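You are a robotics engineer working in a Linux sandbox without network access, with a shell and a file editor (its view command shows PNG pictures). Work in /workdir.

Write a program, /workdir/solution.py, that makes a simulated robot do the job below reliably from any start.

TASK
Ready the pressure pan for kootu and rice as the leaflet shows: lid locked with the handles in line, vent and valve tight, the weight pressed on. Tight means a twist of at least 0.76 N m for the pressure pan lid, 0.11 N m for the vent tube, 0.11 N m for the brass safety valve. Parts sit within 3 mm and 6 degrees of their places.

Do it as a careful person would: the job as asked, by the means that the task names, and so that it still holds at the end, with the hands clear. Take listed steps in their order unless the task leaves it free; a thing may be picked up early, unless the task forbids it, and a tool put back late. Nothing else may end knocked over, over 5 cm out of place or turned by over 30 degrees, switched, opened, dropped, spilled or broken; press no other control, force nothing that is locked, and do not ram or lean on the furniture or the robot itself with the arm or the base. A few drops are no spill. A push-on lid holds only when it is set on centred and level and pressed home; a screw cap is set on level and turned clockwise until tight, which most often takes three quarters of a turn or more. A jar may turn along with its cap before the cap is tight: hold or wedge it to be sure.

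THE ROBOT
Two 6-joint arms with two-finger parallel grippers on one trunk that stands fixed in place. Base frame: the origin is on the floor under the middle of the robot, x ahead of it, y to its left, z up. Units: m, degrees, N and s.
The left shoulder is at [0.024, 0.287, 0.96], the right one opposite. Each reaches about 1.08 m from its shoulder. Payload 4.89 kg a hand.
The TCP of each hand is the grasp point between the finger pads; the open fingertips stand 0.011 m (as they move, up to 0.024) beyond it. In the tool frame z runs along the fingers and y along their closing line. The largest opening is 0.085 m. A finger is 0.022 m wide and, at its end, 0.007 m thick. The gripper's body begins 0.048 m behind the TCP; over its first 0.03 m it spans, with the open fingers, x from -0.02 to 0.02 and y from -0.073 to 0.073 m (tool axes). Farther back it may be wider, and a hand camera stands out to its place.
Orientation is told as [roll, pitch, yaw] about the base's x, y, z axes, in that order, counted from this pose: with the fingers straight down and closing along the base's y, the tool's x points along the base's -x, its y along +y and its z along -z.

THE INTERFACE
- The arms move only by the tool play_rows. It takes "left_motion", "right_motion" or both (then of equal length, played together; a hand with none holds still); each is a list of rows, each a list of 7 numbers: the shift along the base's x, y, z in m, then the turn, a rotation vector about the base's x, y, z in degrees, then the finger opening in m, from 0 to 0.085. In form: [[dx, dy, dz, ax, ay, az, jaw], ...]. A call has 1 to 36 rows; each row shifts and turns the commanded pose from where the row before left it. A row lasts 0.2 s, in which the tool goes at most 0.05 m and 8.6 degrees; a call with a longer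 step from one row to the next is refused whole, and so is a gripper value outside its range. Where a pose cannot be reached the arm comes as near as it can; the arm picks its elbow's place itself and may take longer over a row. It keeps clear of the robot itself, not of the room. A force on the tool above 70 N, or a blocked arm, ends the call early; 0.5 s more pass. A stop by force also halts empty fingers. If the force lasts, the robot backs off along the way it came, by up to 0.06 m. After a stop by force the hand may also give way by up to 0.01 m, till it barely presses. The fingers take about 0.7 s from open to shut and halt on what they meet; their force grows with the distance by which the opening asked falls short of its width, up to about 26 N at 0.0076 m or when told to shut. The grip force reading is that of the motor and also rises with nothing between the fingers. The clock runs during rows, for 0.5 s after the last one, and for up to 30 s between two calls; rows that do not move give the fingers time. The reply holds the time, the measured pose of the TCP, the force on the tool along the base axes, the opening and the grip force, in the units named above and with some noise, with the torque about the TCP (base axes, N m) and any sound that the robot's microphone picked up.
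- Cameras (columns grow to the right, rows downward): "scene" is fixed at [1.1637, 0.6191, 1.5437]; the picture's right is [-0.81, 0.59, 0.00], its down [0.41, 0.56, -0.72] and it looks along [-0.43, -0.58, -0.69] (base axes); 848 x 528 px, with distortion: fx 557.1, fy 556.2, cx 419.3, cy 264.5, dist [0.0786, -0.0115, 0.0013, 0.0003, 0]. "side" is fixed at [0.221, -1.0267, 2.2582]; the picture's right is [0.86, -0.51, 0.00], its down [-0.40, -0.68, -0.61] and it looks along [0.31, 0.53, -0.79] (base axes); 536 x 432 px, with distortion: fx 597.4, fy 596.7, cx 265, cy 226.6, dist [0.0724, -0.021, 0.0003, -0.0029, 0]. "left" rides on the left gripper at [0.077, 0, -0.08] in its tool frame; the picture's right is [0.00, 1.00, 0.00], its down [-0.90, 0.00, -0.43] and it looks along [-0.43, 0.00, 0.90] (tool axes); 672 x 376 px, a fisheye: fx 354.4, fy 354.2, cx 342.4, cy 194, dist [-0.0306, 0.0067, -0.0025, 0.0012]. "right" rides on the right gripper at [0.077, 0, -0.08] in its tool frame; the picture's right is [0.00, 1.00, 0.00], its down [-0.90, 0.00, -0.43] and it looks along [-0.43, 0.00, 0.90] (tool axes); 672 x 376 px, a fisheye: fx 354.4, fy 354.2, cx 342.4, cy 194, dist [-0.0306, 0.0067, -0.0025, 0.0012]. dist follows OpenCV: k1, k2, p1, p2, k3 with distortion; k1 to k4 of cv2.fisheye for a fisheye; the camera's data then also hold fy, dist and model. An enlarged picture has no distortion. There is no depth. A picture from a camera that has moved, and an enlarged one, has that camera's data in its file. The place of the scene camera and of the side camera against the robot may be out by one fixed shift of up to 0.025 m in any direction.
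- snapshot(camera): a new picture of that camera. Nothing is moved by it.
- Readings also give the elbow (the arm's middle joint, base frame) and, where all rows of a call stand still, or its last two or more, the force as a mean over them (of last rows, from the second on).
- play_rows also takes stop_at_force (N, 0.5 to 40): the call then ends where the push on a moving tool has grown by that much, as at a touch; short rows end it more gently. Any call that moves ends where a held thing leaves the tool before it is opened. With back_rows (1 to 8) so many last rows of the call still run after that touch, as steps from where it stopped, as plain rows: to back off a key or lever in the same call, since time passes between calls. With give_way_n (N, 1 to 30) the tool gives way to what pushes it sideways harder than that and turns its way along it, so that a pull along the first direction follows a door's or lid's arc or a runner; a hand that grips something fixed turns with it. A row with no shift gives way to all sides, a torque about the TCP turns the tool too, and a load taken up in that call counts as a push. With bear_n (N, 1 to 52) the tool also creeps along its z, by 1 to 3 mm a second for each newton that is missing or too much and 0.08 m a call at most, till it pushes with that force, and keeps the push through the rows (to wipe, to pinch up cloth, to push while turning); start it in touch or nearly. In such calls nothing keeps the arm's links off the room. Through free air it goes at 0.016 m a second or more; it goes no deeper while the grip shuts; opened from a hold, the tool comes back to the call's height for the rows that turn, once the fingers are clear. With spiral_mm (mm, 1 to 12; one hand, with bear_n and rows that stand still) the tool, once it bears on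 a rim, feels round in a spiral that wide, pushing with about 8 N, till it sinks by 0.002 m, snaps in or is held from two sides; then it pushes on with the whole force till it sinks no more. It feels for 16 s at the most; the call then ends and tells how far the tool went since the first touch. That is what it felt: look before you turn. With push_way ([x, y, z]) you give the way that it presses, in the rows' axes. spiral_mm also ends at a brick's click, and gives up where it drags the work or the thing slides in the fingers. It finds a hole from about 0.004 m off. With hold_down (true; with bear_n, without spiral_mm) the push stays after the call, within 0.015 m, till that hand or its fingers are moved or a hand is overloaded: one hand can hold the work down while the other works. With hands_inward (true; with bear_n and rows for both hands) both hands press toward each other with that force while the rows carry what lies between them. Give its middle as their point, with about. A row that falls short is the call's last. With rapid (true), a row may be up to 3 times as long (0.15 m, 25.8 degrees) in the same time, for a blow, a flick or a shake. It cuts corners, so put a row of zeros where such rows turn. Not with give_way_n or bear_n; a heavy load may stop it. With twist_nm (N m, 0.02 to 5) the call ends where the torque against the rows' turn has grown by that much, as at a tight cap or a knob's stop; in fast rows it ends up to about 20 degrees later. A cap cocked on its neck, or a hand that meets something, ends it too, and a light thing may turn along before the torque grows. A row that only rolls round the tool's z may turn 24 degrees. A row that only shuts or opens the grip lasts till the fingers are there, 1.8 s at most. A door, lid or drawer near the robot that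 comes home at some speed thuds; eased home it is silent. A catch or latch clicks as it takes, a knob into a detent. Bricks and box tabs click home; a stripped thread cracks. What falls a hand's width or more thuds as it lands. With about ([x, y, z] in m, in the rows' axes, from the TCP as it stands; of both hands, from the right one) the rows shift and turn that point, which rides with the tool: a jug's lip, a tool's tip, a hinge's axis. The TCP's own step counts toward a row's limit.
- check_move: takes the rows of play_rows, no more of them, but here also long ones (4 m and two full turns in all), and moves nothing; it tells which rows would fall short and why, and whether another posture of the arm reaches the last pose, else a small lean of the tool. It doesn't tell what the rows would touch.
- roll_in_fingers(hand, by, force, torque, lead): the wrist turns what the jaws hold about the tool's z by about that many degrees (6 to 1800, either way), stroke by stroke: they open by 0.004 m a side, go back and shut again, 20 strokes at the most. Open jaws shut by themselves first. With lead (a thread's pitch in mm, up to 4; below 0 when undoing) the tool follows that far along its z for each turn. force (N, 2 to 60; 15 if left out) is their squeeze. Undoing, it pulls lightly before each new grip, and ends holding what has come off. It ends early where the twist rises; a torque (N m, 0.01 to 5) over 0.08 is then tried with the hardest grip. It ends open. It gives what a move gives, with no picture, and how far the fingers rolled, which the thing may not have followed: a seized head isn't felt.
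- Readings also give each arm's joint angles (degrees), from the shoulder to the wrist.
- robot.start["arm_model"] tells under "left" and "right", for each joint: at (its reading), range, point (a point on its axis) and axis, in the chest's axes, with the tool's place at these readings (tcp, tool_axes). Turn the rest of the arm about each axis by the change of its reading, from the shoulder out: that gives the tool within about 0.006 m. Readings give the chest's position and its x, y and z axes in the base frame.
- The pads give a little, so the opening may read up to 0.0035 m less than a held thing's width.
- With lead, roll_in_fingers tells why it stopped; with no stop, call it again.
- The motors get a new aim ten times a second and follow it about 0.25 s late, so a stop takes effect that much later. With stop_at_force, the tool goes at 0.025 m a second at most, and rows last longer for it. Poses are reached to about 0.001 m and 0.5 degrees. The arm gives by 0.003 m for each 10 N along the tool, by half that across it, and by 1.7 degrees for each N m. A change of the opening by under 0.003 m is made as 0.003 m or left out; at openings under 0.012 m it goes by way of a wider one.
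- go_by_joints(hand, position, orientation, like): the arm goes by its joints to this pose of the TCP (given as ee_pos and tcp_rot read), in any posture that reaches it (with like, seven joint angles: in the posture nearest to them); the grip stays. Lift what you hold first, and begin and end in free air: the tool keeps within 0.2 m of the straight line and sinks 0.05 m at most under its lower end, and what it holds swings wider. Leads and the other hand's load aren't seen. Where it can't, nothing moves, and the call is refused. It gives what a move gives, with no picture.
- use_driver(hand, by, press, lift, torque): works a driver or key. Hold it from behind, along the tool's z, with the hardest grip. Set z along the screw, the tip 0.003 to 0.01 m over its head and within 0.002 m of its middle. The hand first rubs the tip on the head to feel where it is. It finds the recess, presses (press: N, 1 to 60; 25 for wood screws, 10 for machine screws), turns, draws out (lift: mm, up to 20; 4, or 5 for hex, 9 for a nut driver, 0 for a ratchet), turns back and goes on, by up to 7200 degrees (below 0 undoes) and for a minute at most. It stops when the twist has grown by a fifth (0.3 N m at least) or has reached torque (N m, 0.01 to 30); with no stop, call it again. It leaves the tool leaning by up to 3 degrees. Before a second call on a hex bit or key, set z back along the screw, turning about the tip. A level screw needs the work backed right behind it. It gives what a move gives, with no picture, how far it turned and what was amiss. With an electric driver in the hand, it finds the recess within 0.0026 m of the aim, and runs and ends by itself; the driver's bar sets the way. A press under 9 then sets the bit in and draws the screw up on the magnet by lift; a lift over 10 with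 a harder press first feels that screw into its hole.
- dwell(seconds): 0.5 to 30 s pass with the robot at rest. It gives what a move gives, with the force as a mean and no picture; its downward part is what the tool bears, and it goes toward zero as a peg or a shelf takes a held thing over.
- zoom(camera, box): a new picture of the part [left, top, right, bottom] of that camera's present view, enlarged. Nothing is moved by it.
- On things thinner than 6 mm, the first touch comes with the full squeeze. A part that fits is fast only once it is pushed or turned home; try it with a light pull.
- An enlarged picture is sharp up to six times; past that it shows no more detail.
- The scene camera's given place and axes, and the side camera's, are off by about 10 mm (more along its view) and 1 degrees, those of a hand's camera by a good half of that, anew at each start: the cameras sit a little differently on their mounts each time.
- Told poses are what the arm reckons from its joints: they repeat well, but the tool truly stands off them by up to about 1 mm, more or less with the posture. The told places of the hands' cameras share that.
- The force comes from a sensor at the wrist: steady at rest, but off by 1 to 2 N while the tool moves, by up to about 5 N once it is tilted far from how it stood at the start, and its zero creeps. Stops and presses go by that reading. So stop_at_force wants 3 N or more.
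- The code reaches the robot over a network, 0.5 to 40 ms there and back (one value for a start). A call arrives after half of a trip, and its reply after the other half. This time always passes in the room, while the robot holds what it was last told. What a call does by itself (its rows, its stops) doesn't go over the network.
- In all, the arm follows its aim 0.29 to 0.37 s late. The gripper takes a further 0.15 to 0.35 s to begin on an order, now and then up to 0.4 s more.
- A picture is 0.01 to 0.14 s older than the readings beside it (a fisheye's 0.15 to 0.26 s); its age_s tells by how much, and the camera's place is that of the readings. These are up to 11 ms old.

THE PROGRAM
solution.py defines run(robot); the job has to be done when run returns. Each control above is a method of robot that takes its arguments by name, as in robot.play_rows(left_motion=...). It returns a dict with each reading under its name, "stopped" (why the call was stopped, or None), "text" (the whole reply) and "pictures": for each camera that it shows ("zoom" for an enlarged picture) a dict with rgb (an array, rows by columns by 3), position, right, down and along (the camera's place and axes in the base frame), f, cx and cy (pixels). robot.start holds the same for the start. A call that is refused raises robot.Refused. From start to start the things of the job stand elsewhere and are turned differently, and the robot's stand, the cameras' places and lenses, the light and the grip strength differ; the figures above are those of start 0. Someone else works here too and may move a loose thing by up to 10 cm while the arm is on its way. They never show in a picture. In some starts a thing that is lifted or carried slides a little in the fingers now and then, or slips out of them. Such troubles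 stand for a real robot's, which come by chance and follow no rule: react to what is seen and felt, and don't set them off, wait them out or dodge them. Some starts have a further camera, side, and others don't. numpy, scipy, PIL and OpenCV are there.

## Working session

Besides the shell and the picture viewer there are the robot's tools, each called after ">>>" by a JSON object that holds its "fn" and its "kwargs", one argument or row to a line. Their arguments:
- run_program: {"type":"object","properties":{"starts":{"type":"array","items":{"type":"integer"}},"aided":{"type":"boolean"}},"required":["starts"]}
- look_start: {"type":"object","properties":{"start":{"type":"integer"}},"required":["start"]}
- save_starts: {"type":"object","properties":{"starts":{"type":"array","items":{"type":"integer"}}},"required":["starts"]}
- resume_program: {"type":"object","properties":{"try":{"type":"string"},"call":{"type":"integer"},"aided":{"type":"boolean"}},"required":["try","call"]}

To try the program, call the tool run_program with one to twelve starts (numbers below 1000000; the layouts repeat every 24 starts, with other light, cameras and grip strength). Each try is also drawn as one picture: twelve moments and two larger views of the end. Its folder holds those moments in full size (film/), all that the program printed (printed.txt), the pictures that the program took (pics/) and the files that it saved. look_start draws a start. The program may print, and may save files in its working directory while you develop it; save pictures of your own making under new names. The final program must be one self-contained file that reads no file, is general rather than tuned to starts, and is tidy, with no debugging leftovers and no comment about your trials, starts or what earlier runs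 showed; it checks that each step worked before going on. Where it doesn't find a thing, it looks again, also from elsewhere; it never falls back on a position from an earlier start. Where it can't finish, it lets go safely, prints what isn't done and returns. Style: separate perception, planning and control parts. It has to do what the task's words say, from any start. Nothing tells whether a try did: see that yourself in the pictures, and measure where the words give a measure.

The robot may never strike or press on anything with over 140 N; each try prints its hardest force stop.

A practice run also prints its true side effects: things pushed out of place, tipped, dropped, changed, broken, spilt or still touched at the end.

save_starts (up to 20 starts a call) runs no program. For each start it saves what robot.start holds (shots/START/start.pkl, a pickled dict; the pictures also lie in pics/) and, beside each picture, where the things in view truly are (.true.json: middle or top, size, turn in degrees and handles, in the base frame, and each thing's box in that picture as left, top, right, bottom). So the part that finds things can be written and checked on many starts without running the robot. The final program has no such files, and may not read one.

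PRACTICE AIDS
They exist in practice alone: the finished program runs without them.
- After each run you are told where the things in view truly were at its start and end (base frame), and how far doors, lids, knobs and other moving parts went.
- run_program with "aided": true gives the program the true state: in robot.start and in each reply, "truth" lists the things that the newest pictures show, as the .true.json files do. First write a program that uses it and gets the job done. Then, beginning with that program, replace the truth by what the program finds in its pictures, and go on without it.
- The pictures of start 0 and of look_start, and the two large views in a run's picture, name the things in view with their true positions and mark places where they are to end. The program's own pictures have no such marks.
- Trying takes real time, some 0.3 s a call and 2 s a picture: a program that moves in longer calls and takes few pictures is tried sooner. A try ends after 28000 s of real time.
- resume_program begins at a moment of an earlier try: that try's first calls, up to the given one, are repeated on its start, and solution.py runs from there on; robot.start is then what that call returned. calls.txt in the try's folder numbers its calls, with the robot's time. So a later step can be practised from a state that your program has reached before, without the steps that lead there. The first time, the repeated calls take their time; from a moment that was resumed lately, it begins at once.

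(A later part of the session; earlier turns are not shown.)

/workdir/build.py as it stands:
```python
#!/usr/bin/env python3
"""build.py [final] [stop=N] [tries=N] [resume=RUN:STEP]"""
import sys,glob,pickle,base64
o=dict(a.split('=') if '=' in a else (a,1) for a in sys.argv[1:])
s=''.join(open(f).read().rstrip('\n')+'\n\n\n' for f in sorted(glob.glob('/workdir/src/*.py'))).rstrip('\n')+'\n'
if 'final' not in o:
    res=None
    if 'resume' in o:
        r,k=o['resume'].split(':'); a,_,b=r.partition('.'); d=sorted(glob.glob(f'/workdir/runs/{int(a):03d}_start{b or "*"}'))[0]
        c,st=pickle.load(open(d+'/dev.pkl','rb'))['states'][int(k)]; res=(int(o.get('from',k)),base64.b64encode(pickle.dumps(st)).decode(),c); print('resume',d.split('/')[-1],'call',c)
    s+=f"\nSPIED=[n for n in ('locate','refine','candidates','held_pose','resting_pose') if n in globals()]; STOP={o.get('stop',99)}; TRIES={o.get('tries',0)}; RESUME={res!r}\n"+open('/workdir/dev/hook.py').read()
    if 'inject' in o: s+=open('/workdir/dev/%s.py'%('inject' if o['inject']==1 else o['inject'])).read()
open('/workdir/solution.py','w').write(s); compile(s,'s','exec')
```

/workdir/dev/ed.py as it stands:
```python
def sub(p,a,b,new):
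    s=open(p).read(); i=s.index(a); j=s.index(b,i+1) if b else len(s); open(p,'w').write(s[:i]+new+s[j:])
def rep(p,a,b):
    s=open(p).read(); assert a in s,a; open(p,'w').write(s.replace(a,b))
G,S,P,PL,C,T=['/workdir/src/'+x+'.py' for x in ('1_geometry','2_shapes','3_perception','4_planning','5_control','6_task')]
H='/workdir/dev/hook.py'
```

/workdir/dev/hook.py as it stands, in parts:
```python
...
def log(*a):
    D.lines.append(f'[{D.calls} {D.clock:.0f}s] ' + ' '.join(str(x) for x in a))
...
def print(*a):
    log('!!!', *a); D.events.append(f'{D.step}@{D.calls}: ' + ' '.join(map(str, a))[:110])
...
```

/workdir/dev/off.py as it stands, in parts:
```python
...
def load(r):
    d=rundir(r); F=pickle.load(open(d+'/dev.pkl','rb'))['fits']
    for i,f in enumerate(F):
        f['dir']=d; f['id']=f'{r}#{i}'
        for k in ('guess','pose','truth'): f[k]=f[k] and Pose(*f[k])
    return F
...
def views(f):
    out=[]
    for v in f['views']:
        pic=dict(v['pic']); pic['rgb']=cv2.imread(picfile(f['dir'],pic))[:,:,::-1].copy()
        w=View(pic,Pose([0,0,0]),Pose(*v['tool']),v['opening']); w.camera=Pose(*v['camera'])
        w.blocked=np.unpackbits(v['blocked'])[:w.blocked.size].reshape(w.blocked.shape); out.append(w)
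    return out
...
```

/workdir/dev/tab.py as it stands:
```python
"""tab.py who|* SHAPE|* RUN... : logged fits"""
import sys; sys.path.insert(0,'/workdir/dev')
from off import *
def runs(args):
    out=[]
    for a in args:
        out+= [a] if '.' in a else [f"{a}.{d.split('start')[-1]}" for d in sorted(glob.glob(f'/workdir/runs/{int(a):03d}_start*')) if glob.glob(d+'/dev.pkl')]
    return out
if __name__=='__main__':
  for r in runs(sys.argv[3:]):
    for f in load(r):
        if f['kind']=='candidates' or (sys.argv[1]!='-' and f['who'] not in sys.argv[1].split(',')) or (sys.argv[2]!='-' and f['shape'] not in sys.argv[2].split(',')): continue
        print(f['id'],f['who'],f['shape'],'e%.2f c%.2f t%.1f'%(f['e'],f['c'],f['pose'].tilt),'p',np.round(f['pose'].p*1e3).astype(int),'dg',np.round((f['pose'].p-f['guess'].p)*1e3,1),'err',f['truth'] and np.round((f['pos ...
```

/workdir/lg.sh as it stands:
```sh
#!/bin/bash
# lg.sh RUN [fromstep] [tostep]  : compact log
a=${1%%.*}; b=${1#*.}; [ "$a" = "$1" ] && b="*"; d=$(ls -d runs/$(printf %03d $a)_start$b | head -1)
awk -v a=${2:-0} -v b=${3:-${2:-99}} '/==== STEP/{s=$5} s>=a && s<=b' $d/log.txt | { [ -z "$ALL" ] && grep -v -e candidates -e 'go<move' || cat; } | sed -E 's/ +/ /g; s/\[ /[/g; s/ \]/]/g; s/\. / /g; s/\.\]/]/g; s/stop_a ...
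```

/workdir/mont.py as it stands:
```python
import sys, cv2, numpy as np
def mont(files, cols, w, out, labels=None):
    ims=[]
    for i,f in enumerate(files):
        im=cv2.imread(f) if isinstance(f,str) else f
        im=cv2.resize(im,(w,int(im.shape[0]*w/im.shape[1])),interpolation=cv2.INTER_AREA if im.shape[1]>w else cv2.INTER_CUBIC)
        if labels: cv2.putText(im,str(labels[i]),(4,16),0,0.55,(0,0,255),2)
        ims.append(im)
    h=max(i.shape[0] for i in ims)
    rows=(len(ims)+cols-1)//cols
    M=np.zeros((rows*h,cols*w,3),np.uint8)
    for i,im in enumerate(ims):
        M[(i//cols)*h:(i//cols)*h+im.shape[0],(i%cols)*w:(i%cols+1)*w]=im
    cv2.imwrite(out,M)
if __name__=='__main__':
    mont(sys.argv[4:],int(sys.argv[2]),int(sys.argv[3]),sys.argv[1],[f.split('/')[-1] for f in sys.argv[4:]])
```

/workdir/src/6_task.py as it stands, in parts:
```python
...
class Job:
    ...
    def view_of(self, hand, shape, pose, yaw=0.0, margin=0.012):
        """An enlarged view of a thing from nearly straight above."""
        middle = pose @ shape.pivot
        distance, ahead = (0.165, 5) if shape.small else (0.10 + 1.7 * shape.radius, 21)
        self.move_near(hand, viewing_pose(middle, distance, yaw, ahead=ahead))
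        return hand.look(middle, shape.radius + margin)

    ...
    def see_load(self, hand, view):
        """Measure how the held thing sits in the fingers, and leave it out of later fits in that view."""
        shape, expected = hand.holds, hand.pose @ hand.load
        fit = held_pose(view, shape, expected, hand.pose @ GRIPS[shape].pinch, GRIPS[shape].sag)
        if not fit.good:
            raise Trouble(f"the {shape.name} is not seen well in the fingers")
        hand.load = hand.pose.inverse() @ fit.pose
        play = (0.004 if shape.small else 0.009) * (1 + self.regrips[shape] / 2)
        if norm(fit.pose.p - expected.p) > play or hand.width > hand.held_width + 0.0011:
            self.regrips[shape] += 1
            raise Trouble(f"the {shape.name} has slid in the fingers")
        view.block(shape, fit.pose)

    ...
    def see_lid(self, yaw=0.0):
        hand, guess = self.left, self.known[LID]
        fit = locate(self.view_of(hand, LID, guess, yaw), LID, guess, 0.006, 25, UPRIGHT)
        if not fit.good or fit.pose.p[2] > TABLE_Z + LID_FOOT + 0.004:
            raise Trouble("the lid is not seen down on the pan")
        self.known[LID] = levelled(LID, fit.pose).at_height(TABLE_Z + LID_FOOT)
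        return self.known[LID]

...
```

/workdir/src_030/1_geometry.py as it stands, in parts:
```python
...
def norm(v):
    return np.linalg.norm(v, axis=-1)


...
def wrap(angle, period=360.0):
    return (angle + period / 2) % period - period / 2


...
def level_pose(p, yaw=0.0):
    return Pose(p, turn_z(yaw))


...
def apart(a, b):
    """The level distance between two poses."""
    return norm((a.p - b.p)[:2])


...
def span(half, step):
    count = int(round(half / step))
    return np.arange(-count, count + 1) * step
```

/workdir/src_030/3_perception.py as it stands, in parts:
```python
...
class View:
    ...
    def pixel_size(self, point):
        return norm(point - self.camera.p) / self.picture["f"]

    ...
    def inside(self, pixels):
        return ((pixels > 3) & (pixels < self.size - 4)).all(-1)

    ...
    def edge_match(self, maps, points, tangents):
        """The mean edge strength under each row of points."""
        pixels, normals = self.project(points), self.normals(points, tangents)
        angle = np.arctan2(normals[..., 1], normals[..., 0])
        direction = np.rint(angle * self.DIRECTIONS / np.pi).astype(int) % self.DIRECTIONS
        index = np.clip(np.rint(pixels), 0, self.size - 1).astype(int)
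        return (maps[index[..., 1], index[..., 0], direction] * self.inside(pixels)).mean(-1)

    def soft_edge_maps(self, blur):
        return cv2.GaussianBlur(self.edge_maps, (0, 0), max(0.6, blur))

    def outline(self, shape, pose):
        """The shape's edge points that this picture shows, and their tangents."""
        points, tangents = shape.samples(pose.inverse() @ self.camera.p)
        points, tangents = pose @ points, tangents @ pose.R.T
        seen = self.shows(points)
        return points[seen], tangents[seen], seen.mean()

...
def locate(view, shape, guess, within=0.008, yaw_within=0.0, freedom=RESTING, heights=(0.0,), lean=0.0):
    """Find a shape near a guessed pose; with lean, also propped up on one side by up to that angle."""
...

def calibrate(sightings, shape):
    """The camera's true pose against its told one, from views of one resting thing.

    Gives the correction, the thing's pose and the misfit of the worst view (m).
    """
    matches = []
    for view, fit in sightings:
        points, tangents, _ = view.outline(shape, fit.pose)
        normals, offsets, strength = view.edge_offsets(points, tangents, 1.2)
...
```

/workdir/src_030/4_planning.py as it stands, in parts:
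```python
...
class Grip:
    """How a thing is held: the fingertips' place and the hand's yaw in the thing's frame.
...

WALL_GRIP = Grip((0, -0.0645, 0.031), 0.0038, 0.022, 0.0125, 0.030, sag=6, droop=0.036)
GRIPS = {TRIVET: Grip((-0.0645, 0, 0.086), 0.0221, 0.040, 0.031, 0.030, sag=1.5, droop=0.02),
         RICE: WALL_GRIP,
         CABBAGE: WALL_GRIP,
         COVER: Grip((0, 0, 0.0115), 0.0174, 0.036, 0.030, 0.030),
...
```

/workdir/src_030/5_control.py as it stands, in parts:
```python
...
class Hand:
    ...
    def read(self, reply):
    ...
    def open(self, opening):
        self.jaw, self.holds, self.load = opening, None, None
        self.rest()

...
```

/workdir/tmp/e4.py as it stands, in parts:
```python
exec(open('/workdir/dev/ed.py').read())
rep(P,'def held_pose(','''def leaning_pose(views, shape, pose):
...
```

```bash
cd /workdir && cat > tmp/e.py <<'EOF'
exec(open('dev/ed.py').read())
rep(PL,'''WALL_GRIP = Grip((0, -0.0645, 0.031), 0.0038, 0.022, 0.0125, 0.030, sag=6, droop=0.036)
''','''def wall_grip(food_top):
    """An inner pan is held by its wall, as deep as its food allows: the deeper, the less it sags."""
    return Grip((0, -0.0645, food_top), 0.0032, 0.022, 0.0125, 0.061 - food_top, sag=6, droop=0.036)


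''')
rep(PL,'RICE: WALL_GRIP','RICE: wall_grip(0.026)'); rep(PL,'CABBAGE: WALL_GRIP','CABBAGE: wall_grip(0.029)')
rep(T,'''        play = (0.004 if shape.small else 0.009) * (1 + self.regrips[shape] / 2)
        if norm(fit.pose.p - expected.p) > play or hand.width > hand.held_width + 0.0011:
''','''        slid = max(norm(fit.pose.p - expected.p) / (0.004 if shape.small else 0.009),
                   (hand.width - hand.held_width) / 0.0011)
        if slid > 1 + self.regrips[shape] / 2:
''')
EOF
python3 tmp/e.py; cat > tmp/drift.py <<'EOF'
import glob,re,sys,numpy as np
np.set_printoptions(precision=1,suppress=True)
for d in sorted(sum((glob.glob(f'runs/{a}*/log.txt') for a in sys.argv[1:]),[])):
    P={}; out=[]
    def snap(tag):
        out.append(tag+':'+' '.join('%+.0f%+.0f'%tuple((P[k]-P['PAN'])[:2]) for k in ('TRIVET','RICE','CABBAGE','COVER') if k in P and np.hypot(*(P[k]-P['PAN'])[:2])<20))
    for l in open(d):
        for m in re.finditer(r'(PAN|TRIVET|RICE|CABBAGE|COVER)\[([^]]*)\]',l): P[m[1]]=np.array(m[2].split(),float)
        m=re.search(r'STEP (\d+)',l)
        if m and int(m[1]) in (3,4,6,10,15): snap(m[1])
    snap('end'); print(d.split('start')[1][:-8],' | '.join(out))
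EOF
python3 tmp/drift.py 032 026; ALL=1 ./lg.sh 32.284 2 5 | grep -E 'locate (TRIVET|RICE|CABBAGE|COVER|PAN) [0-9]*_zoom' | cut -c1-130
```

```text
102 3:+0-0 | 4:+0-0 +0-0 | 6:+0-0 +0-0 -0+0 -0+0 | 10:+0-0 +2-0 +0+0 -0+0 | 15:+0-0 +0-0 -1+1 -2+1 | end:+0-0 +0-0 -0+0 -0+0
120 3:+0+1 | 4:+0+1 -1-0 | 6:+0+1 -1-0 +0+2 +0+1 | 10:+0+1 +0+1 +0+2 +0+1 | 15:+0+1 +0+1 +0+3 +0+2 | end:+0-0 +0-0 +0+0 +0+0
121 3:+0+1 | 4:+0+1 -1+1 | 6:+0+0 -1+0 +0+2 +0+1 | 10:+0+0 +0+0 +0+1 +0+1 | 15:+0+0 -1+1 +0+2 +0+1 | end:+0+1 +0+1 +1+2 +1+2
122 3:+1-1 | 4:+1+0 +1-1 | 6:+1+0 +1+0 +1-1 +1+0 | 10:+0-1 +1-1 +0-2 +1-1 | 15:+1-1 +1-1 +1-2 +1-1 | end:+1+0 +1+0 +1-1 +1+0
123 3:+1+0 | 4:+1+0 -1-2 | 6:+1+0 +0-1 +0+1 +0+1 | 10:+0+0 -1-1 -1+1 -1+1 | 15:+0+1 -1+0 +0+1 +0+2 | end:+1-1 +0-1 +0+0 +0+0
124 3:+0+0 | 4:+0-1 +1-2 | 6:+0+0 +1+0 +1+0 +0+1 | 10:+0-1 +0-1 +1+0 -1+0 | 15:+0-1 +1-1 +1+0 -1+0 | end:+0-1 +1-1 +1-1 +0+0
125 3:+0-1 | 4:+0-1 +0+0 | 6:+0-1 +0+0 +0+2 -1+1 | 10:+0-1 +0+0 +0+2 -1+1 | 15:-1-1 -1+0 -1+2 -2+1 | end:-1+1 -1+2 -1+3 -1+3
132 3:-1-1 | 4:-1-1 -1-1 | 6:-1-2 -1-2 +0-1 -1-1 | 10:-1-1 -1-1 -1+0 -1+0 | 15:+0-1 +0-1 +0+0 +0+0 | end:-1-3 -1-2 -1-2 -1-2
137 3:+1-0 | 4:+0-0 +0-1 | 6:+0-0 +2-0 -1-3 +0-1 | 10:+0-0 +2-1 -1-3 +0-2 | 15:+1+1 +2+1 +0-1 +1+1 | end:+0-0 +2-1 -1-2 +0-1
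138 3:+0-1 | 4:+0-1 +0-1 | 6:+0-1 +0-1 +1-1 +1-1 | 10:+1-1 +1-1 +2-1 +2-1 | 15:+0+0 +0+0 +2+2 +2+2 | end:+1-1 +0-1 +1+0 +2+0
139 3:+2+1 | 4:+2+1 +2+1 | 6:+2+1 +2+1 +1+2 +2+1 | 10:+2-0 +2+2 +1+3 +2+2 | 15:+2+1 +2+2 +1+4 +2+2 | end:+2-0 +2+1 +1+3 +2+1
143 3:+0+0 | 4:+0+0 +0-1 | 6:+0+0 +0+0 +1+1 +1+0 | 10:+0+0 +1+0 +1+1 +1+1 | 15:+1-1 +1+0 +1+0 +2+0 | end:+1+0 +1+1 +1+1 +1+1
276 3:+0+1 | 4:+0+2 +0-1 | 6:+0+1 +0-1 +0-1 +1+0 | 10:+0+1 +0-1 +0-1 +0+0 | 15:+0+1 +0-1 +0-1 +0+0 | end:+0+1 +0+0 +0-1 +0+0
277 3:+1+1 | 4:+1+1 +0+2 | 6:+1+1 +0+2 +0+1 +1+2 | 10:+1+0 +0+1 +0+0 +1+1 | 15:+1+0 +0+1 +0+1 +1+1 | end:+1+1 +0+2 +1+1 +1+2
278 3:+0-2 | 4:+0-2 +0-0 | 6:+0-0 +0+0 +2+0 +2-0 | 10:+1-0 -0+1 +1+1 +1-0 | 15:+0-2 -0-0 +0-0 +0-0 | end:+1-1 +1-0 +2+1 +1-0
279 3:+0+0 | 4:+0+1 +0+0 | 6:+0+1 +0+0 +0+1 -1+1 | 10:-1+1 +0+0 +0+1 -1+1 | 15:+0+1 +0+0 +0+1 +0+1 | end:+0+0 +0-1 +0+1 -1+1
280 3:+1+1 | 4:+1-1 +1-1 | 6:+1-1 +1+0 +1+1 +1+1 | 10:+1-1 +1+0 +1+1 +1+1 | 15:+1-2 +1-1 +1+1 +1+1 | end:+1-1 +1+0 +1+2 +1+2
281 3:+0+1 | 4:+0-2 -1-0 | 6:+0-2 -1-0 +0+1 +1-0 | 10:+0-3 -1-1 +0-0 +2-1 | 15:+0-3 -1-1 +0-0 +1-1 | end:+0-3 -1-0 +0-0 +1-0
282 3:+2+0 | 4:+2+0 +2-0 | 6:+2+0 +2-0 +2+2 +2+0 | 10:+2+0 +2-0 +2+0 +2+0 | 15:+2+0 +2-0 +2+0 +2+0 | end:+2+2 +2+0 +2+2 +2+2
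283 3:+2+1 | 4:+2+1 +1+1 | 6:+2+1 +1+1 +1-0 +1+1 | 10:+2+1 +1-0 +1-1 +1-0 | 15:+2+1 +1+1 +2+0 +2+1 | end:+2+1 +1+1 +2-0 +2+1
284 3:+1-1 | 4:+1-1 -1-1 | 6:+0+0 +1+0 +1-1 +0+0 | 10:+2-2 +3-3 +2-4 +2-3 | 15:+2-1 +3-2 +2-3 +2-3 | end:+2-2 +3-2 +2-3 +2-3
285 3:+1-1 | end:+4+2
286 3:+1+1 | 4:+1+1 +0+1 | 6:+1+1 +0+0 +0+1 +0+1 | 10:+2+1 +0+1 +1+1 +1+1 | 15:+1+1 +0+1 +0+1 +0+1 | end:+1+1 +0+0 +1+1 +0+1
287 3:+1+0 | 4:+1+1 +1+1 | 6:+2+1 +0+0 +1+0 +0+0 | 10:+1+0 +0-1 +0-1 +0-1 | 15:+1+0 +0-1 +0-1 +0+0 | end:+1+0 +0-1 +1-1 +0+0
[51 118s] #30 locate TRIVET 018_zoom [810.6 47.5 746.2] y-2.2 t0.0 e0.87 c0.93 dg [0.2 -0.6 1.2] err [-0.4 -0.5 1.2] -0.2 1.8s
[51 118s] #31 locate PAN 018_zoom [809.7 47.7 741] y178.1 t0.0 e0.67 c0.86 dg [-0.7 -0.4 1] err [0.1 -1.2 1] -0.9 0.2s
[70 162s] #39 locate RICE 023_zoom [809.1 47.6 752.8] y-1.9 t0.0 e0.92 c0.93 dg [-1.7 -0.3 0.8] err [0.1 -0.4 0.8] 0.0 0.3s
[70 162s] #40 locate PAN 023_zoom [809.8 48 741] y178.1 t0.0 e0.70 c0.86 dg [-0.6 -0.1 1] err [0.2 -0.8 1] -0.9 0.2s
[89 202s] #48 locate CABBAGE 028_zoom [811.2 48.5 791.5] y-1.9 t0.0 e1.00 c0.76 dg [1.1 0.9 0.5] err [0.2 -0.5 0.5] 0.0 0.3s
[89 202s] #49 locate PAN 028_zoom [809.9 47.7 741.3] y178.1 t0.0 e0.67 c0.86 dg [-0.3 -0.2 1.3] err [0.3 -1.1 1.3] -0.9 0.3s
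[101 229s] #53 locate CABBAGE 030_zoom [811.8 45.5 791.4] y-2.2 t0.0 e1.00 c0.79 dg [1.6 -1.3 0.4] err [-0.2 -0.5 0.4] -0.0 0.3s
[101 229s] #54 locate PAN 030_zoom [809.8 46.9 741.2] y177.9 t0.0 e0.66 c0.86 dg [-0.3 -0.2 1.2] err [0.3 0.2 1.2] -0.1 0.2s
[113 256s] #58 locate CABBAGE 032_zoom [811.5 45 791.4] y-2.3 t0.0 e0.99 c0.78 dg [1.2 -1.1 0.4] err [-0.5 -0 0.4] -0.0 0.6s
[113 256s] #59 locate PAN 032_zoom [810 46.3 741.1] y177.8 t0.0 e0.67 c0.86 dg [-0.3 -0.1 1.1] err [-0.6 0.6 1.1] -0.2 0.4s
[132 294s] #68 locate COVER 037_zoom [811.3 45.6 829.8] y-2.3 t0.0 e0.97 c0.92 dg [-0.1 0.2 -0.2] err [0.3 -0.4 -0.2] -0.0 0.7s
[132 294s] #69 locate PAN 037_zoom [810.1 46.1 741.1] y177.8 t0.0 e0.67 c0.86 dg [-0.1 -0 1.1] err [-0.5 0.5 1.1] -0.2 1.0s
```

```bash
cd /workdir && cat > tmp/dr2.py <<'EOF'
import glob,re,sys,numpy as np
for a in sys.argv[1:]:
    r,s=a.split('.'); P={}; Y={}; last=None; print(a)
    for l in open(glob.glob(f'runs/0{r}_start{s}/log.txt')[0]):
        for m in re.finditer(r'(PAN|TRIVET|RICE|CABBAGE|COVER)\[([^]]*)\] y(\S+)',l): P[m[1]]=np.array(m[2].split(),float); Y[m[1]]=float(m[3])
        if 'RICE' not in P or 'PAN' not in P or np.hypot(*(P['RICE']-P['PAN'])[:2])>10 or P['RICE'][2]>755: continue
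        st=np.r_[(P['TRIVET']-P['PAN'])[:2],(P['RICE']-P['PAN'])[:2],(Y['TRIVET']-Y['PAN']+90)%180-90,(Y['RICE']-Y['PAN'])%360]
        if last is None or np.abs((st-last)*[1,1,1,1,1,.5]).max()>1.45:
            last=st; print('  ',re.sub(r' +',' ',l)[:36].ljust(36),np.round(st).astype(int).tolist())
EOF
python3 tmp/dr2.py 32.284 32.281 26.125 26.132 | cut -c1-100
```

```text
32.284
   [64 150s] R open<leave [808. -8.6 83 [1, -1, -1, -1, -1, 85]
   [92 214s] R shut<grasp [809.7 -14. 8 [1, -1, 1, -1, -1, 84]
   [173 385s] L lower_to<set_down {'sto [2, -2, 3, -3, -2, 83]
   [216 457s] L swivel<turn_lid [720.5  [2, 0, 4, 0, -1, 84]
   [258 533s] L swivel<turn_lid [714.9  [1, -2, 2, -3, -2, 83]
32.281
   [64 152s] R open<leave [812.8 -9.1 8 [0, -2, -1, 0, 1, 91]
26.125
   [101 222s] R open<leave [786.9 -54.2 [0, -1, 0, -3, -1, 89]
   [110 244s] R nudge_rice<put_in_pan { [0, -1, 0, 0, -1, 89]
   [354 874s] R go<slide_pan [587.9 2.7 [0, 1, 0, 2, 0, 90]
26.132
   [68 160s] R open<leave [797.6 22.9 8 [-1, -1, -2, -4, 0, 89]
   [77 186s] R nudge_rice<put_in_pan {' [-1, -1, -1, -1, 0, 89]
   [306 781s] R open<slide_pan [643.8 1 [-1, -3, -1, -2, -1, 89]
```

```bash
cd /workdir && ALL=1 ./lg.sh 32.284 4 8 | grep -E 'PAN\[|TRIVET\[|RICE\[|set_down|held_pose' | cut -c1-250 | sed -E 's/\{sf: [0-9.]*\}//' | tail -24
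```

```text
[79 182s] #44 held_pose CABBAGE 026_right [810.8 46.2 867.2] y-1.7 t1.4 e0.88 c0.83 dg [0.4 -1.4 -2.6] err [-0.2 -0.8 -0.8] -0.0 0.2s
[80 183s] R go<set_down [808 -15 925.2] [-0.4 -0.2 -2.2] w3.6 F [0.7 -0.1 -2.5] => CABBAGE[811 48 867] y-96 t2
[81 187s] R lower_to<set_down  [807.1 -15.4 859.6] [-0.4 -0.2 -2.2] w3.6 F [-0.3 0 -2.9] => CABBAGE[810 48 802] y-96 t2
[82 190s] R lower_to<set_down  [808.3 -15 846.6] [-0.4 -0.4 -2] w3.6 F [-0.2 -0.9 -0.3] => RICE[810 48 752] y-96 t0 CABBAGE[811 49 791] y-96 t0
[92 214s] R shut<grasp [809.7 -14 844.8] [-2 -0.1 -2] w3.6 F [-1.1 0.3 0] => RICE[811 48 752] y-97 t0 CABBAGE[812 49 791] y-97 t0
[93 215s] R go<lift_in_pan [808.6 -16.8 848.7] [-2.4 -0.2 -2.2] w3.6 F [0.1 0.9 -1.3] => RICE[811 47 752] y-97 t0 CABBAGE[812 46 793] y-98 t2
[95 218s] R open<leave [808 -15.6 845.8] [-2.5 -0.3 -2.1] w12.4 F [0.5 1.8 0.3] => PAN[809.6 46.7 740] y178 t0 TRIVET[811 47 745] y178 t0 CABBAGE[812 46 791] y-98 t0
[96 220s] R go<back_out_of_pan [808.2 -16 889.7] [-2.5 -0.3 -2.2] w12.8 F [0.1 0.2 -0.1] => RICE[811 46 752] y-97 t0
[104 240s] R shut<grasp [809.7 -15.4 846.1] [-2 0.2 -2] w3.2 F [-0.8 -0.9 0.4] => RICE[812 47 752] y-97 t0 CABBAGE[813 48 791] y-99 t0
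[107 244s] R open<leave [807.8 -16.3 847.4] [-2.4 0.2 -2.2] w12.4 F [1.1 1.7 0.8] => PAN[810.6 46.7 740] y178 t0 RICE[812 46 752] y-98 t0 CABBAGE[812 45 791] y-100 t0
[108 247s] R go<back_out_of_pan [807.3 -16.8 890.1] [-2.4 0.2 -2.2] w12.8 F [-0.1 -0.6 -0.6] => PAN[810.6 45.7 740] y178 t0 TRIVET[811 46 745] y178 t0
[122 276s] #64 held_pose COVER 035_right [809.9 46.2 870.2] y-2.2 t0.3 e0.91 c0.91 dg [-0.3 0.2 0.1] err [-0.1 0.2 1.2] -0.0 0.1s
[123 277s] R go<set_down [812.7 45 904.5] [-0.2 0.2 -2.1] w18.0 F [0.4 0.1 -0.6] => COVER[812 45 868] y-95 t0
[124 279s] R lower_to<set_down  [812 45.4 874] [-0.2 0.2 -2.1] w18.0 F [0.4 0.2 0] => COVER[811 46 838] y-95 t0
[125 282s] R lower_to<set_down  [812.4 45.7 865.9] [-0.2 0.1 -2] w18.0 F [0.1 -0.5 1.1] {stopped: touch} => COVER[811 46 830] y-95 t0
[159 355s] R shut<hold_pan [581.9 55.4 834.7] [-0.4 -69.9 -1.8] w31.6 F [5.2 2.1 0.9] => PAN[810.6 46.7 740] y178 t0 TRIVET[811 46 745] y177 t0 COVER[811 46 830] y-96 t0
[164 367s] L go<move [847.1 455 829.9] [0 0.3 -0.2] w75.2 F [0.5 -0 -0.2] => TRIVET[811 47 745] y177 t0
[167 371s] L shut<grasp [846.3 455.2 801.4] [0 0.2 -0.2] w58.4 F [0.5 -0.1 0.3] => PAN[809.6 46.7 740] y178 t0
[170 378s] #99 held_pose LID 053_left [809.6 45.2 867.1] y-152.7 t0.9 e0.61 c0.78 dg [-0.2 -0.4 0.3] err [-0.9 0.9 0.1] 0.3 1.3s
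[171 381s] L go<set_down [832.9 57.2 925.3] [0.1 0.6 -62.7] w58.4 F [0.2 -0.2 -4.1] => LID[810.5 45.3 867] y-153 t0
[172 383s] L lower_to<set_down  [832 57.3 911.3] [0 0.6 -62.7] w58.4 F [0.5 -0.4 -4.3] => LID[809.5 45.3 853] y-153 t0
[173 385s] L lower_to<set_down  [832.9 56.8 904.7] [0 0.5 -62.7] w58.4 F [-0.1 0.7 -4.5] {stopped: touch} => TRIVET[812 45 745] y176 t0 RICE[813 44 752] y-99 t0 CABBAGE[812 43 791] y-101 t0 COVER[812 44 830] y-97 t0 LID[810.5 45.3 846] y-153
```

```bash
cd /workdir && cat > tmp/dr3.py <<'EOF'
import glob,re,sys,numpy as np
K=('TRIVET','RICE','CABBAGE','COVER')
for d in sorted(sum((glob.glob(f'runs/{a}*/log.txt') for a in sys.argv[1:]),[])):
    P={}; step=0; last=None; out=[]
    for l in open(d):
        m=re.search(r'STEP (\d+)',l); step=int(m[1]) if m else step
        for m in re.finditer(r'(PAN|TRIVET|RICE|CABBAGE|COVER|LID)\[([^]]*)\] y(\S+)',l): P[m[1]]=np.array(m[2].split(),float)[:2]
        if step<6: continue
        c=np.mean([P[k] for k in K],0); st=c-P['PAN']
        if last is not None and np.hypot(*(st-last))>1.2 and np.hypot(*(c-lc))>1.0:
            out.append(' '.join(l.split()[0:4:3])+' d%s lid%s'%(np.round(st-last,1).tolist(),np.round(P.get('LID',0)-P['PAN'],1).tolist()))
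        last=st; lc=c
    if out: print(d.split('start')[1][:-8],*out[:4],sep=' | ')
EOF
python3 tmp/dr3.py 032 026 025 024 | cut -c1-260
```

```text
52 | [159 lower_to<set_down d[1.0, -0.8] lid[0.1, 0.4] | [323 go<slide_pan d[0.0, -1.2] lid[-0.1, 0.0]
65 | [296 go<slide_pan d[-0.8, -1.1] lid[-0.1, 0.0]
104 | [315 go<slide_pan d[0.4, -1.2] lid[-0.1, -0.1]
106 | [157 lower_to<set_down d[0.8, -1.0] lid[0.8, -0.5]
110 | [314 go<slide_pan d[-0.1, -1.2] lid[-0.3, -1.1]
69 | [293 slip_over<screw_on d[0.5, -1.1] lid[-0.2, -0.2] | [324 go<slide_pan d[0.2, 1.3] lid[-0.2, 0.8]
120 | [314 go<slide_pan d[0.1, -1.2] lid[0.0, -1.2]
122 | [312 go<slide_pan d[0.0, 1.5] lid[0.7, 0.8]
123 | [298 go<slide_pan d[0.5, -1.6] lid[-0.1, 0.1]
125 | [354 go<slide_pan d[0.0, 1.7] lid[-0.1, 0.0]
137 | [294 go<slide_pan d[0.2, -1.6] lid[0.9, 0.0]
276 | [267 screw_on<<lambda> d[0.0, 1.6] lid[-0.1, 1.2] | [334 screw_on<<lambda> d[0.2, -1.3] lid[-0.1, -0.9] | [360 go<slide_pan d[1.1, 0.5] lid[1.0, 0.2]
283 | [330 go<slide_pan d[-0.6, -1.2] lid[0.0, -0.8]
284 | [173 lower_to<set_down d[1.0, -2.0] lid[0.9, -1.4]
```

```bash
cd /workdir && ALL=1 ./lg.sh 32.287 5 | grep -E 'COVER|CABBAGE' | cut -c1-200 | tail -19 | head -11; ALL=1 ./lg.sh 32.287 6 15 | grep -oE 'COVER\[[^]]*\] y\S+ t\S+' | uniq | tr '\n' ';'; echo; ALL=1 ./lg.sh 26.143 4 5 | grep -E 'set_down|leave|LEAN' | cut -c1-200
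```

```text
[136 305s] #71 candidates COVER 041_right [937.6 -369.7 745.3] y-0.0 t0.1 e0.95 c0.92 dg [0 0 0] err [-0.4 -0.7 1.3] 0.0 0.5s
[136 305s] #72 candidates COVER 041_right [998.7 -689.5 743.8] y-0.0 t0.0 e0.09 c0.92 dg [0 0 0] err [60.7 -320.5 -0.2] -0.0 0.5s
[138 308s] #73 resting_pose COVER 042_zoom [939.1 -368.6 744.9] y-0.0 t0.1 e0.97 c0.92 dg [1.5 1.2 0.9] err [1.1 0.4 0.9] 0.0 0.9s
[140 310s] #74 refine COVER 043_right [939 -368.6 744.8] y0.0 t0.2 e0.88 c0.92 dg [-0.1 -0 -0] err [1 0.4 0.8] 0.0 0.1s
[140 310s] #75 locate COVER 043_right [938.3 -368.9 744.6] y0.0 t0.3 e0.99 c0.91 dg [-0.7 -0.3 -0.2] err [0.3 0.1 0.6] -0.0 0.1s
[142 314s] R shut<grasp [939.1 -368.1 780.2] [0 0.1 0] w18.0 F [-0.8 -0 0.3] => COVER[938 -368 744] y-89 t0
[143 316s] R go<rise [939.1 -368.2 805.6] [0 0.1 0] w18.0 F [-0.8 -0.2 -1] => COVER[938 -368 769] y-89 t0
[144 321s] R go<move [813.1 48.6 904.5] [0.2 -0.2 -1.5] w18.0 F [-0.6 -0.2 -0.6] => COVER[812 49 868] y-90 t0
[145 321s] #76 held_pose COVER 044_right [812.2 48.3 869] y-1.5 t0.4 e0.86 c0.91 dg [-0.9 -0.4 -0.1] err [0.2 -0.7 1] 0.0 0.6s
[146 323s] R go<set_down [813.6 49.6 904.9] [-0.1 0.5 -1.5] w18.0 F [-0.8 -0.3 -0.6] => COVER[812 50 868] y-90 t0
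[147 325s] R lower_to<set_down {sf: 5.0} [813.5 49.1 874.6] [-0.1 0.5 -1.5] w18.0 F [-0.8 0.5 0] => COVER[812 49 838] y-90 t0
COVER[811 49 831] y-91 t0;COVER[811 48 831] y-91 t0;COVER[811 49 831] y-91 t0;COVER[810 48 831] y-91 t0;COVER[809 48 831] y-91 t0;COVER[925 50 831] y-91 t0;COVER[928 50 831] y-91 t0;
[92 209s] R go<set_down [811.7 -13.1 925.1] [0 -0.1 -0.8] w2.9 F [-0.2 -0.5 -2.8] => CABBAGE[814 50 867] y-77 t2
[93 212s] R lower_to<set_down {sf: 6.5} [810.6 -13.5 859.7] [0 -0.1 -0.8] w2.9 F [0.1 0 -2.5] => CABBAGE[813 50 802] y-77 t2
[94 215s] R lower_to<set_down {sf: 5.5} [811.2 -12.4 846.7] [0.1 -0.2 -0.9] w2.9 F [0.4 -0.7 -1.6] {stopped: touch} => RICE[813 51 752] y-90 t0 CABBAGE[814 52 791] y-77 t0
[95 217s] R open<leave [811.2 -12.2 847] [0.1 -0.2 -0.8] w12.8 F [0.3 -0.3 0.1] 
[111 249s] R go<set_down [814.1 50.4 905.5] [-0.5 0.2 -0.8] w18.0 F [-0.3 -0.6 -0.6] => COVER[814 50 869] y-90 t0
[112 251s] R lower_to<set_down {sf: 5.0} [813.3 51.6 873.6] [-0.5 0.2 -0.8] w18.0 F [0.5 -0.2 -0.7] => COVER[813 52 837] y-90 t0
[113 254s] R lower_to<set_down {sf: 4.0} [814.1 51.5 867.7] [-0.5 0.1 -0.8] w18.0 F [-0.3 0 0] {stopped: touch} => COVER[814 51 831.5] y-90 t1
[114 255s] R open<leave [814.1 51.5 867.7] [-0.5 0.1 -0.8] w30.1 F [0.3 0 0.3] 
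```

```bash
cd /workdir && cat > tmp/e.py <<'EOF'
exec(open('dev/ed.py').read())
rep(T,'''        fit = locate(self.view_of(hand, LID, guess, yaw), LID, guess, 0.006, 25, UPRIGHT)
''','''        view = self.view_of(hand, LID, guess, yaw)
        fit = max((locate(view, LID, guess @ level_pose([0, 0, 0], angle), 0.006, 4, UPRIGHT)
                   for angle in span(24, 8)), key=lambda fit: fit.merit)
''')
EOF
python3 tmp/e.py; cat > tmp/lidchk.py <<'EOF'
import sys; sys.path.insert(0,'/workdir/dev')
from tab import *
from multiprocessing import Pool
def one(r):
    out=[]
    for f in load(r):
        if f['who']=='see_lid':
            v=views(f)[0]; fs=sorted((locate(v,LID,f['guess']@level_pose([0,0,0],a),.006,4,UPRIGHT) for a in span(24,8)),key=lambda x:-x.merit)
            e=[wrap(x.pose.yaw-f['truth'].yaw) for x in fs]; bad=[x.merit for x,q in zip(fs,e) if abs(q)>3]
            out.append((abs(e[0]),fs[0].merit-max(bad,default=0),abs(wrap(f['pose'].yaw-f['truth'].yaw)),f['id']))
    return out
if __name__=='__main__':
    R=sum(Pool(6).map(one,runs(['25','26','32'])),[])
    print(len(R),[np.percentile([x[i] for x in R],[0,5,50,95,100]) for i in range(3)]); print([x for x in R if x[0]>2.5 or x[1]<.03])
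EOF
OMP_NUM_THREADS=1 python3 tmp/lidchk.py; ./build.py
```

```text
105 [array([0.01, 0.06, 0.47, 1.46, 6.64]), array([0.  , 0.07, 0.14, 0.2 , 0.25]), array([0.01, 0.06, 0.45, 1.47, 9.09])]
[(np.float64(6.635066168077515), np.float64(0.0), np.float64(8.60504922641411), '32.277#105'), (np.float64(0.6887722558936673), np.float64(0.00697910825436876), np.float64(9.094098397378332), '32.277#106')]
```

```bash
cd /workdir && python3 dev/off.py 3 440 32.277:105,106,107
```

```text
(no output)
```

View /workdir/tmp/a.png

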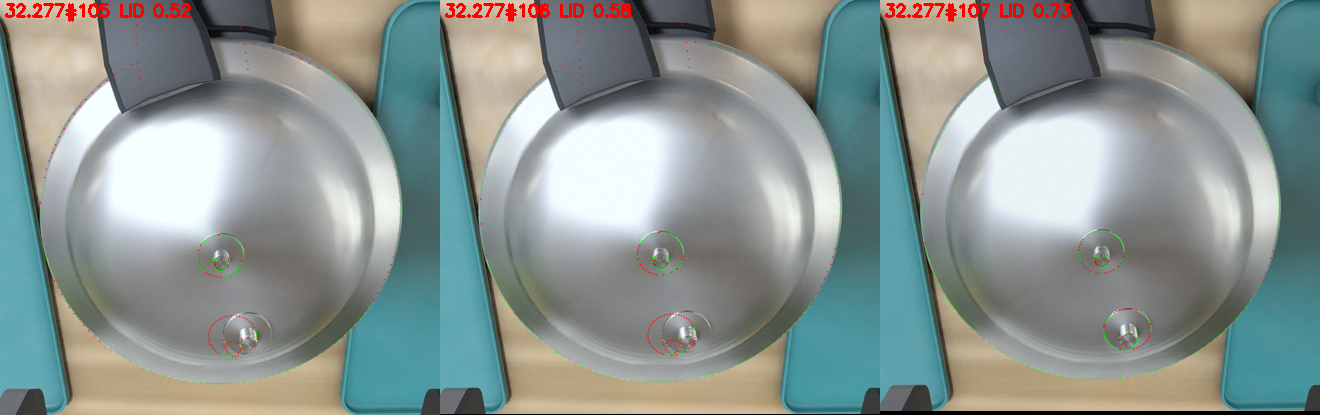

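```bash
cd /workdir && cat > tmp/e.py <<'EOF'
exec(open('dev/ed.py').read())
rep(T,'''        fit = max((locate(view, LID, guess @ level_pose([0, 0, 0], angle), 0.006, 4, UPRIGHT)
                   for angle in span(24, 8)), key=lambda fit: fit.merit)
''','''        pose = turned_by_edges(view, LID, locate(view, LID, guess, 0.006, 4, UPRIGHT).pose, 30)
        fit = locate(view, LID, pose, 0.003, 1.5, UPRIGHT)
''')
rep(P,'''def calibrate(sightings''','''def turned_by_edges(view, shape, pose, within):
    """The pose, turned about its axis to where the shape's edges match the view best."""
    maps = view.soft_edge_maps(0.0006 / view.pixel_size(pose.p))
    return max((pose @ level_pose([0, 0, 0], angle) for angle in span(within, 0.5)),
               key=lambda one: view.edge_match(maps, *view.outline(shape, one)[:2]))


def calibrate(sightings''')
rep(P,'''        return (maps[index[..., 1], index[..., 0], direction] * self.inside(pixels)).mean(-1)
''','''        strengths = maps[index[..., 1], index[..., 0], direction] * self.inside(pixels)
        return strengths.sum(-1) / max(1, strengths.shape[-1])
''')
EOF
python3 tmp/e.py; cat > tmp/lidchk.py <<'EOF'
import sys; sys.path.insert(0,'/workdir/dev')
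from tab import *
from multiprocessing import Pool
def one(r):
    out=[]
    for f in load(r):
        if f['who']=='see_lid':
            v=views(f)[0]
            for off in (0,15,-12):
                g=f['guess']@level_pose([0,0,0],off)
                fit=locate(v,LID,turned_by_edges(v,LID,locate(v,LID,g,.006,4,UPRIGHT).pose,30),.003,1.5,UPRIGHT)
                out.append((abs(wrap(fit.pose.yaw-f['truth'].yaw)),fit.edges,1e3*apart(fit.pose,f['truth']),1e3*fit.pose.p[2],f['e'],f['id'],off))
    return out
if __name__=='__main__':
    R=sum(Pool(6).map(one,runs(['25','26','32'])),[])
    print(len(R),*[np.percentile([x[i] for x in R],[0,5,50,95,100]) for i in range(5)],sep='\n'); print([x for x in R if x[0]>2.5])
EOF
OMP_NUM_THREADS=1 python3 tmp/lidchk.py; ./build.py
```

```text
315
[0.   0.05 0.44 1.4  1.96]
[0.57 0.62 0.68 0.74 0.77]
[0.08 0.3  1.01 1.95 2.46]
[843.23 843.89 845.35 847.11 848.32]
[0.52 0.6  0.67 0.73 0.77]
[]
```

```bash
cd /workdir && ls && wc -l src/*.py && cat build.py && grep -n "LID_FOOT" src/*.py
```

```text
build.py
dev
last.sh
lg.sh
mont.py
pics
runs
shots
solution.py
src
src_017
src_024
src_030
start0
tmp
  137 src/1_geometry.py
  190 src/2_shapes.py
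  387 src/3_perception.py
  221 src/4_planning.py
  139 src/5_control.py
  653 src/6_task.py
 1727 total
#!/usr/bin/env python3
"""build.py [final] [stop=N] [tries=N] [resume=RUN:STEP]"""
import sys,glob,pickle,base64
o=dict(a.split('=') if '=' in a else (a,1) for a in sys.argv[1:])
s=''.join(open(f).read().rstrip('\n')+'\n\n\n' for f in sorted(glob.glob('/workdir/src/*.py'))).rstrip('\n')+'\n'
if 'final' not in o:
    res=None
    if 'resume' in o:
        r,k=o['resume'].split(':'); a,_,b=r.partition('.'); d=sorted(glob.glob(f'/workdir/runs/{int(a):03d}_start{b or "*"}'))[0]
        c,st=pickle.load(open(d+'/dev.pkl','rb'))['states'][int(k)]; res=(int(o.get('from',k)),base64.b64encode(pickle.dumps(st)).decode(),c); print('resume',d.split('/')[-1],'call',c)
    s+=f"\nSPIED=[n for n in ('locate','refine','candidates','held_pose','resting_pose') if n in globals()]; STOP={o.get('stop',99)}; TRIES={o.get('tries',0)}; RESUME={res!r}\n"+open('/workdir/dev/hook.py').read()
    if 'inject' in o: s+=open('/workdir/dev/%s.py'%('inject' if o['inject']==1 else o['inject'])).read()
open('/workdir/solution.py','w').write(s); compile(s,'s','exec')
src/4_planning.py:8:LID_FOOT = 0.105                  # the height of the closed lid's foot above the pan's
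src/6_task.py:444:            seat = pan @ level_pose(UP * LID_FOOT, LID_START)
src/6_task.py:460:        if not fit.good or fit.pose.p[2] > TABLE_Z + LID_FOOT + 0.004:
src/6_task.py:462:        self.known[LID] = levelled(LID, fit.pose).at_height(TABLE_Z + LID_FOOT)
src/6_task.py:615:            self.known[LID] = self.known[LID].at_height(TABLE_Z + LID_FOOT)
```

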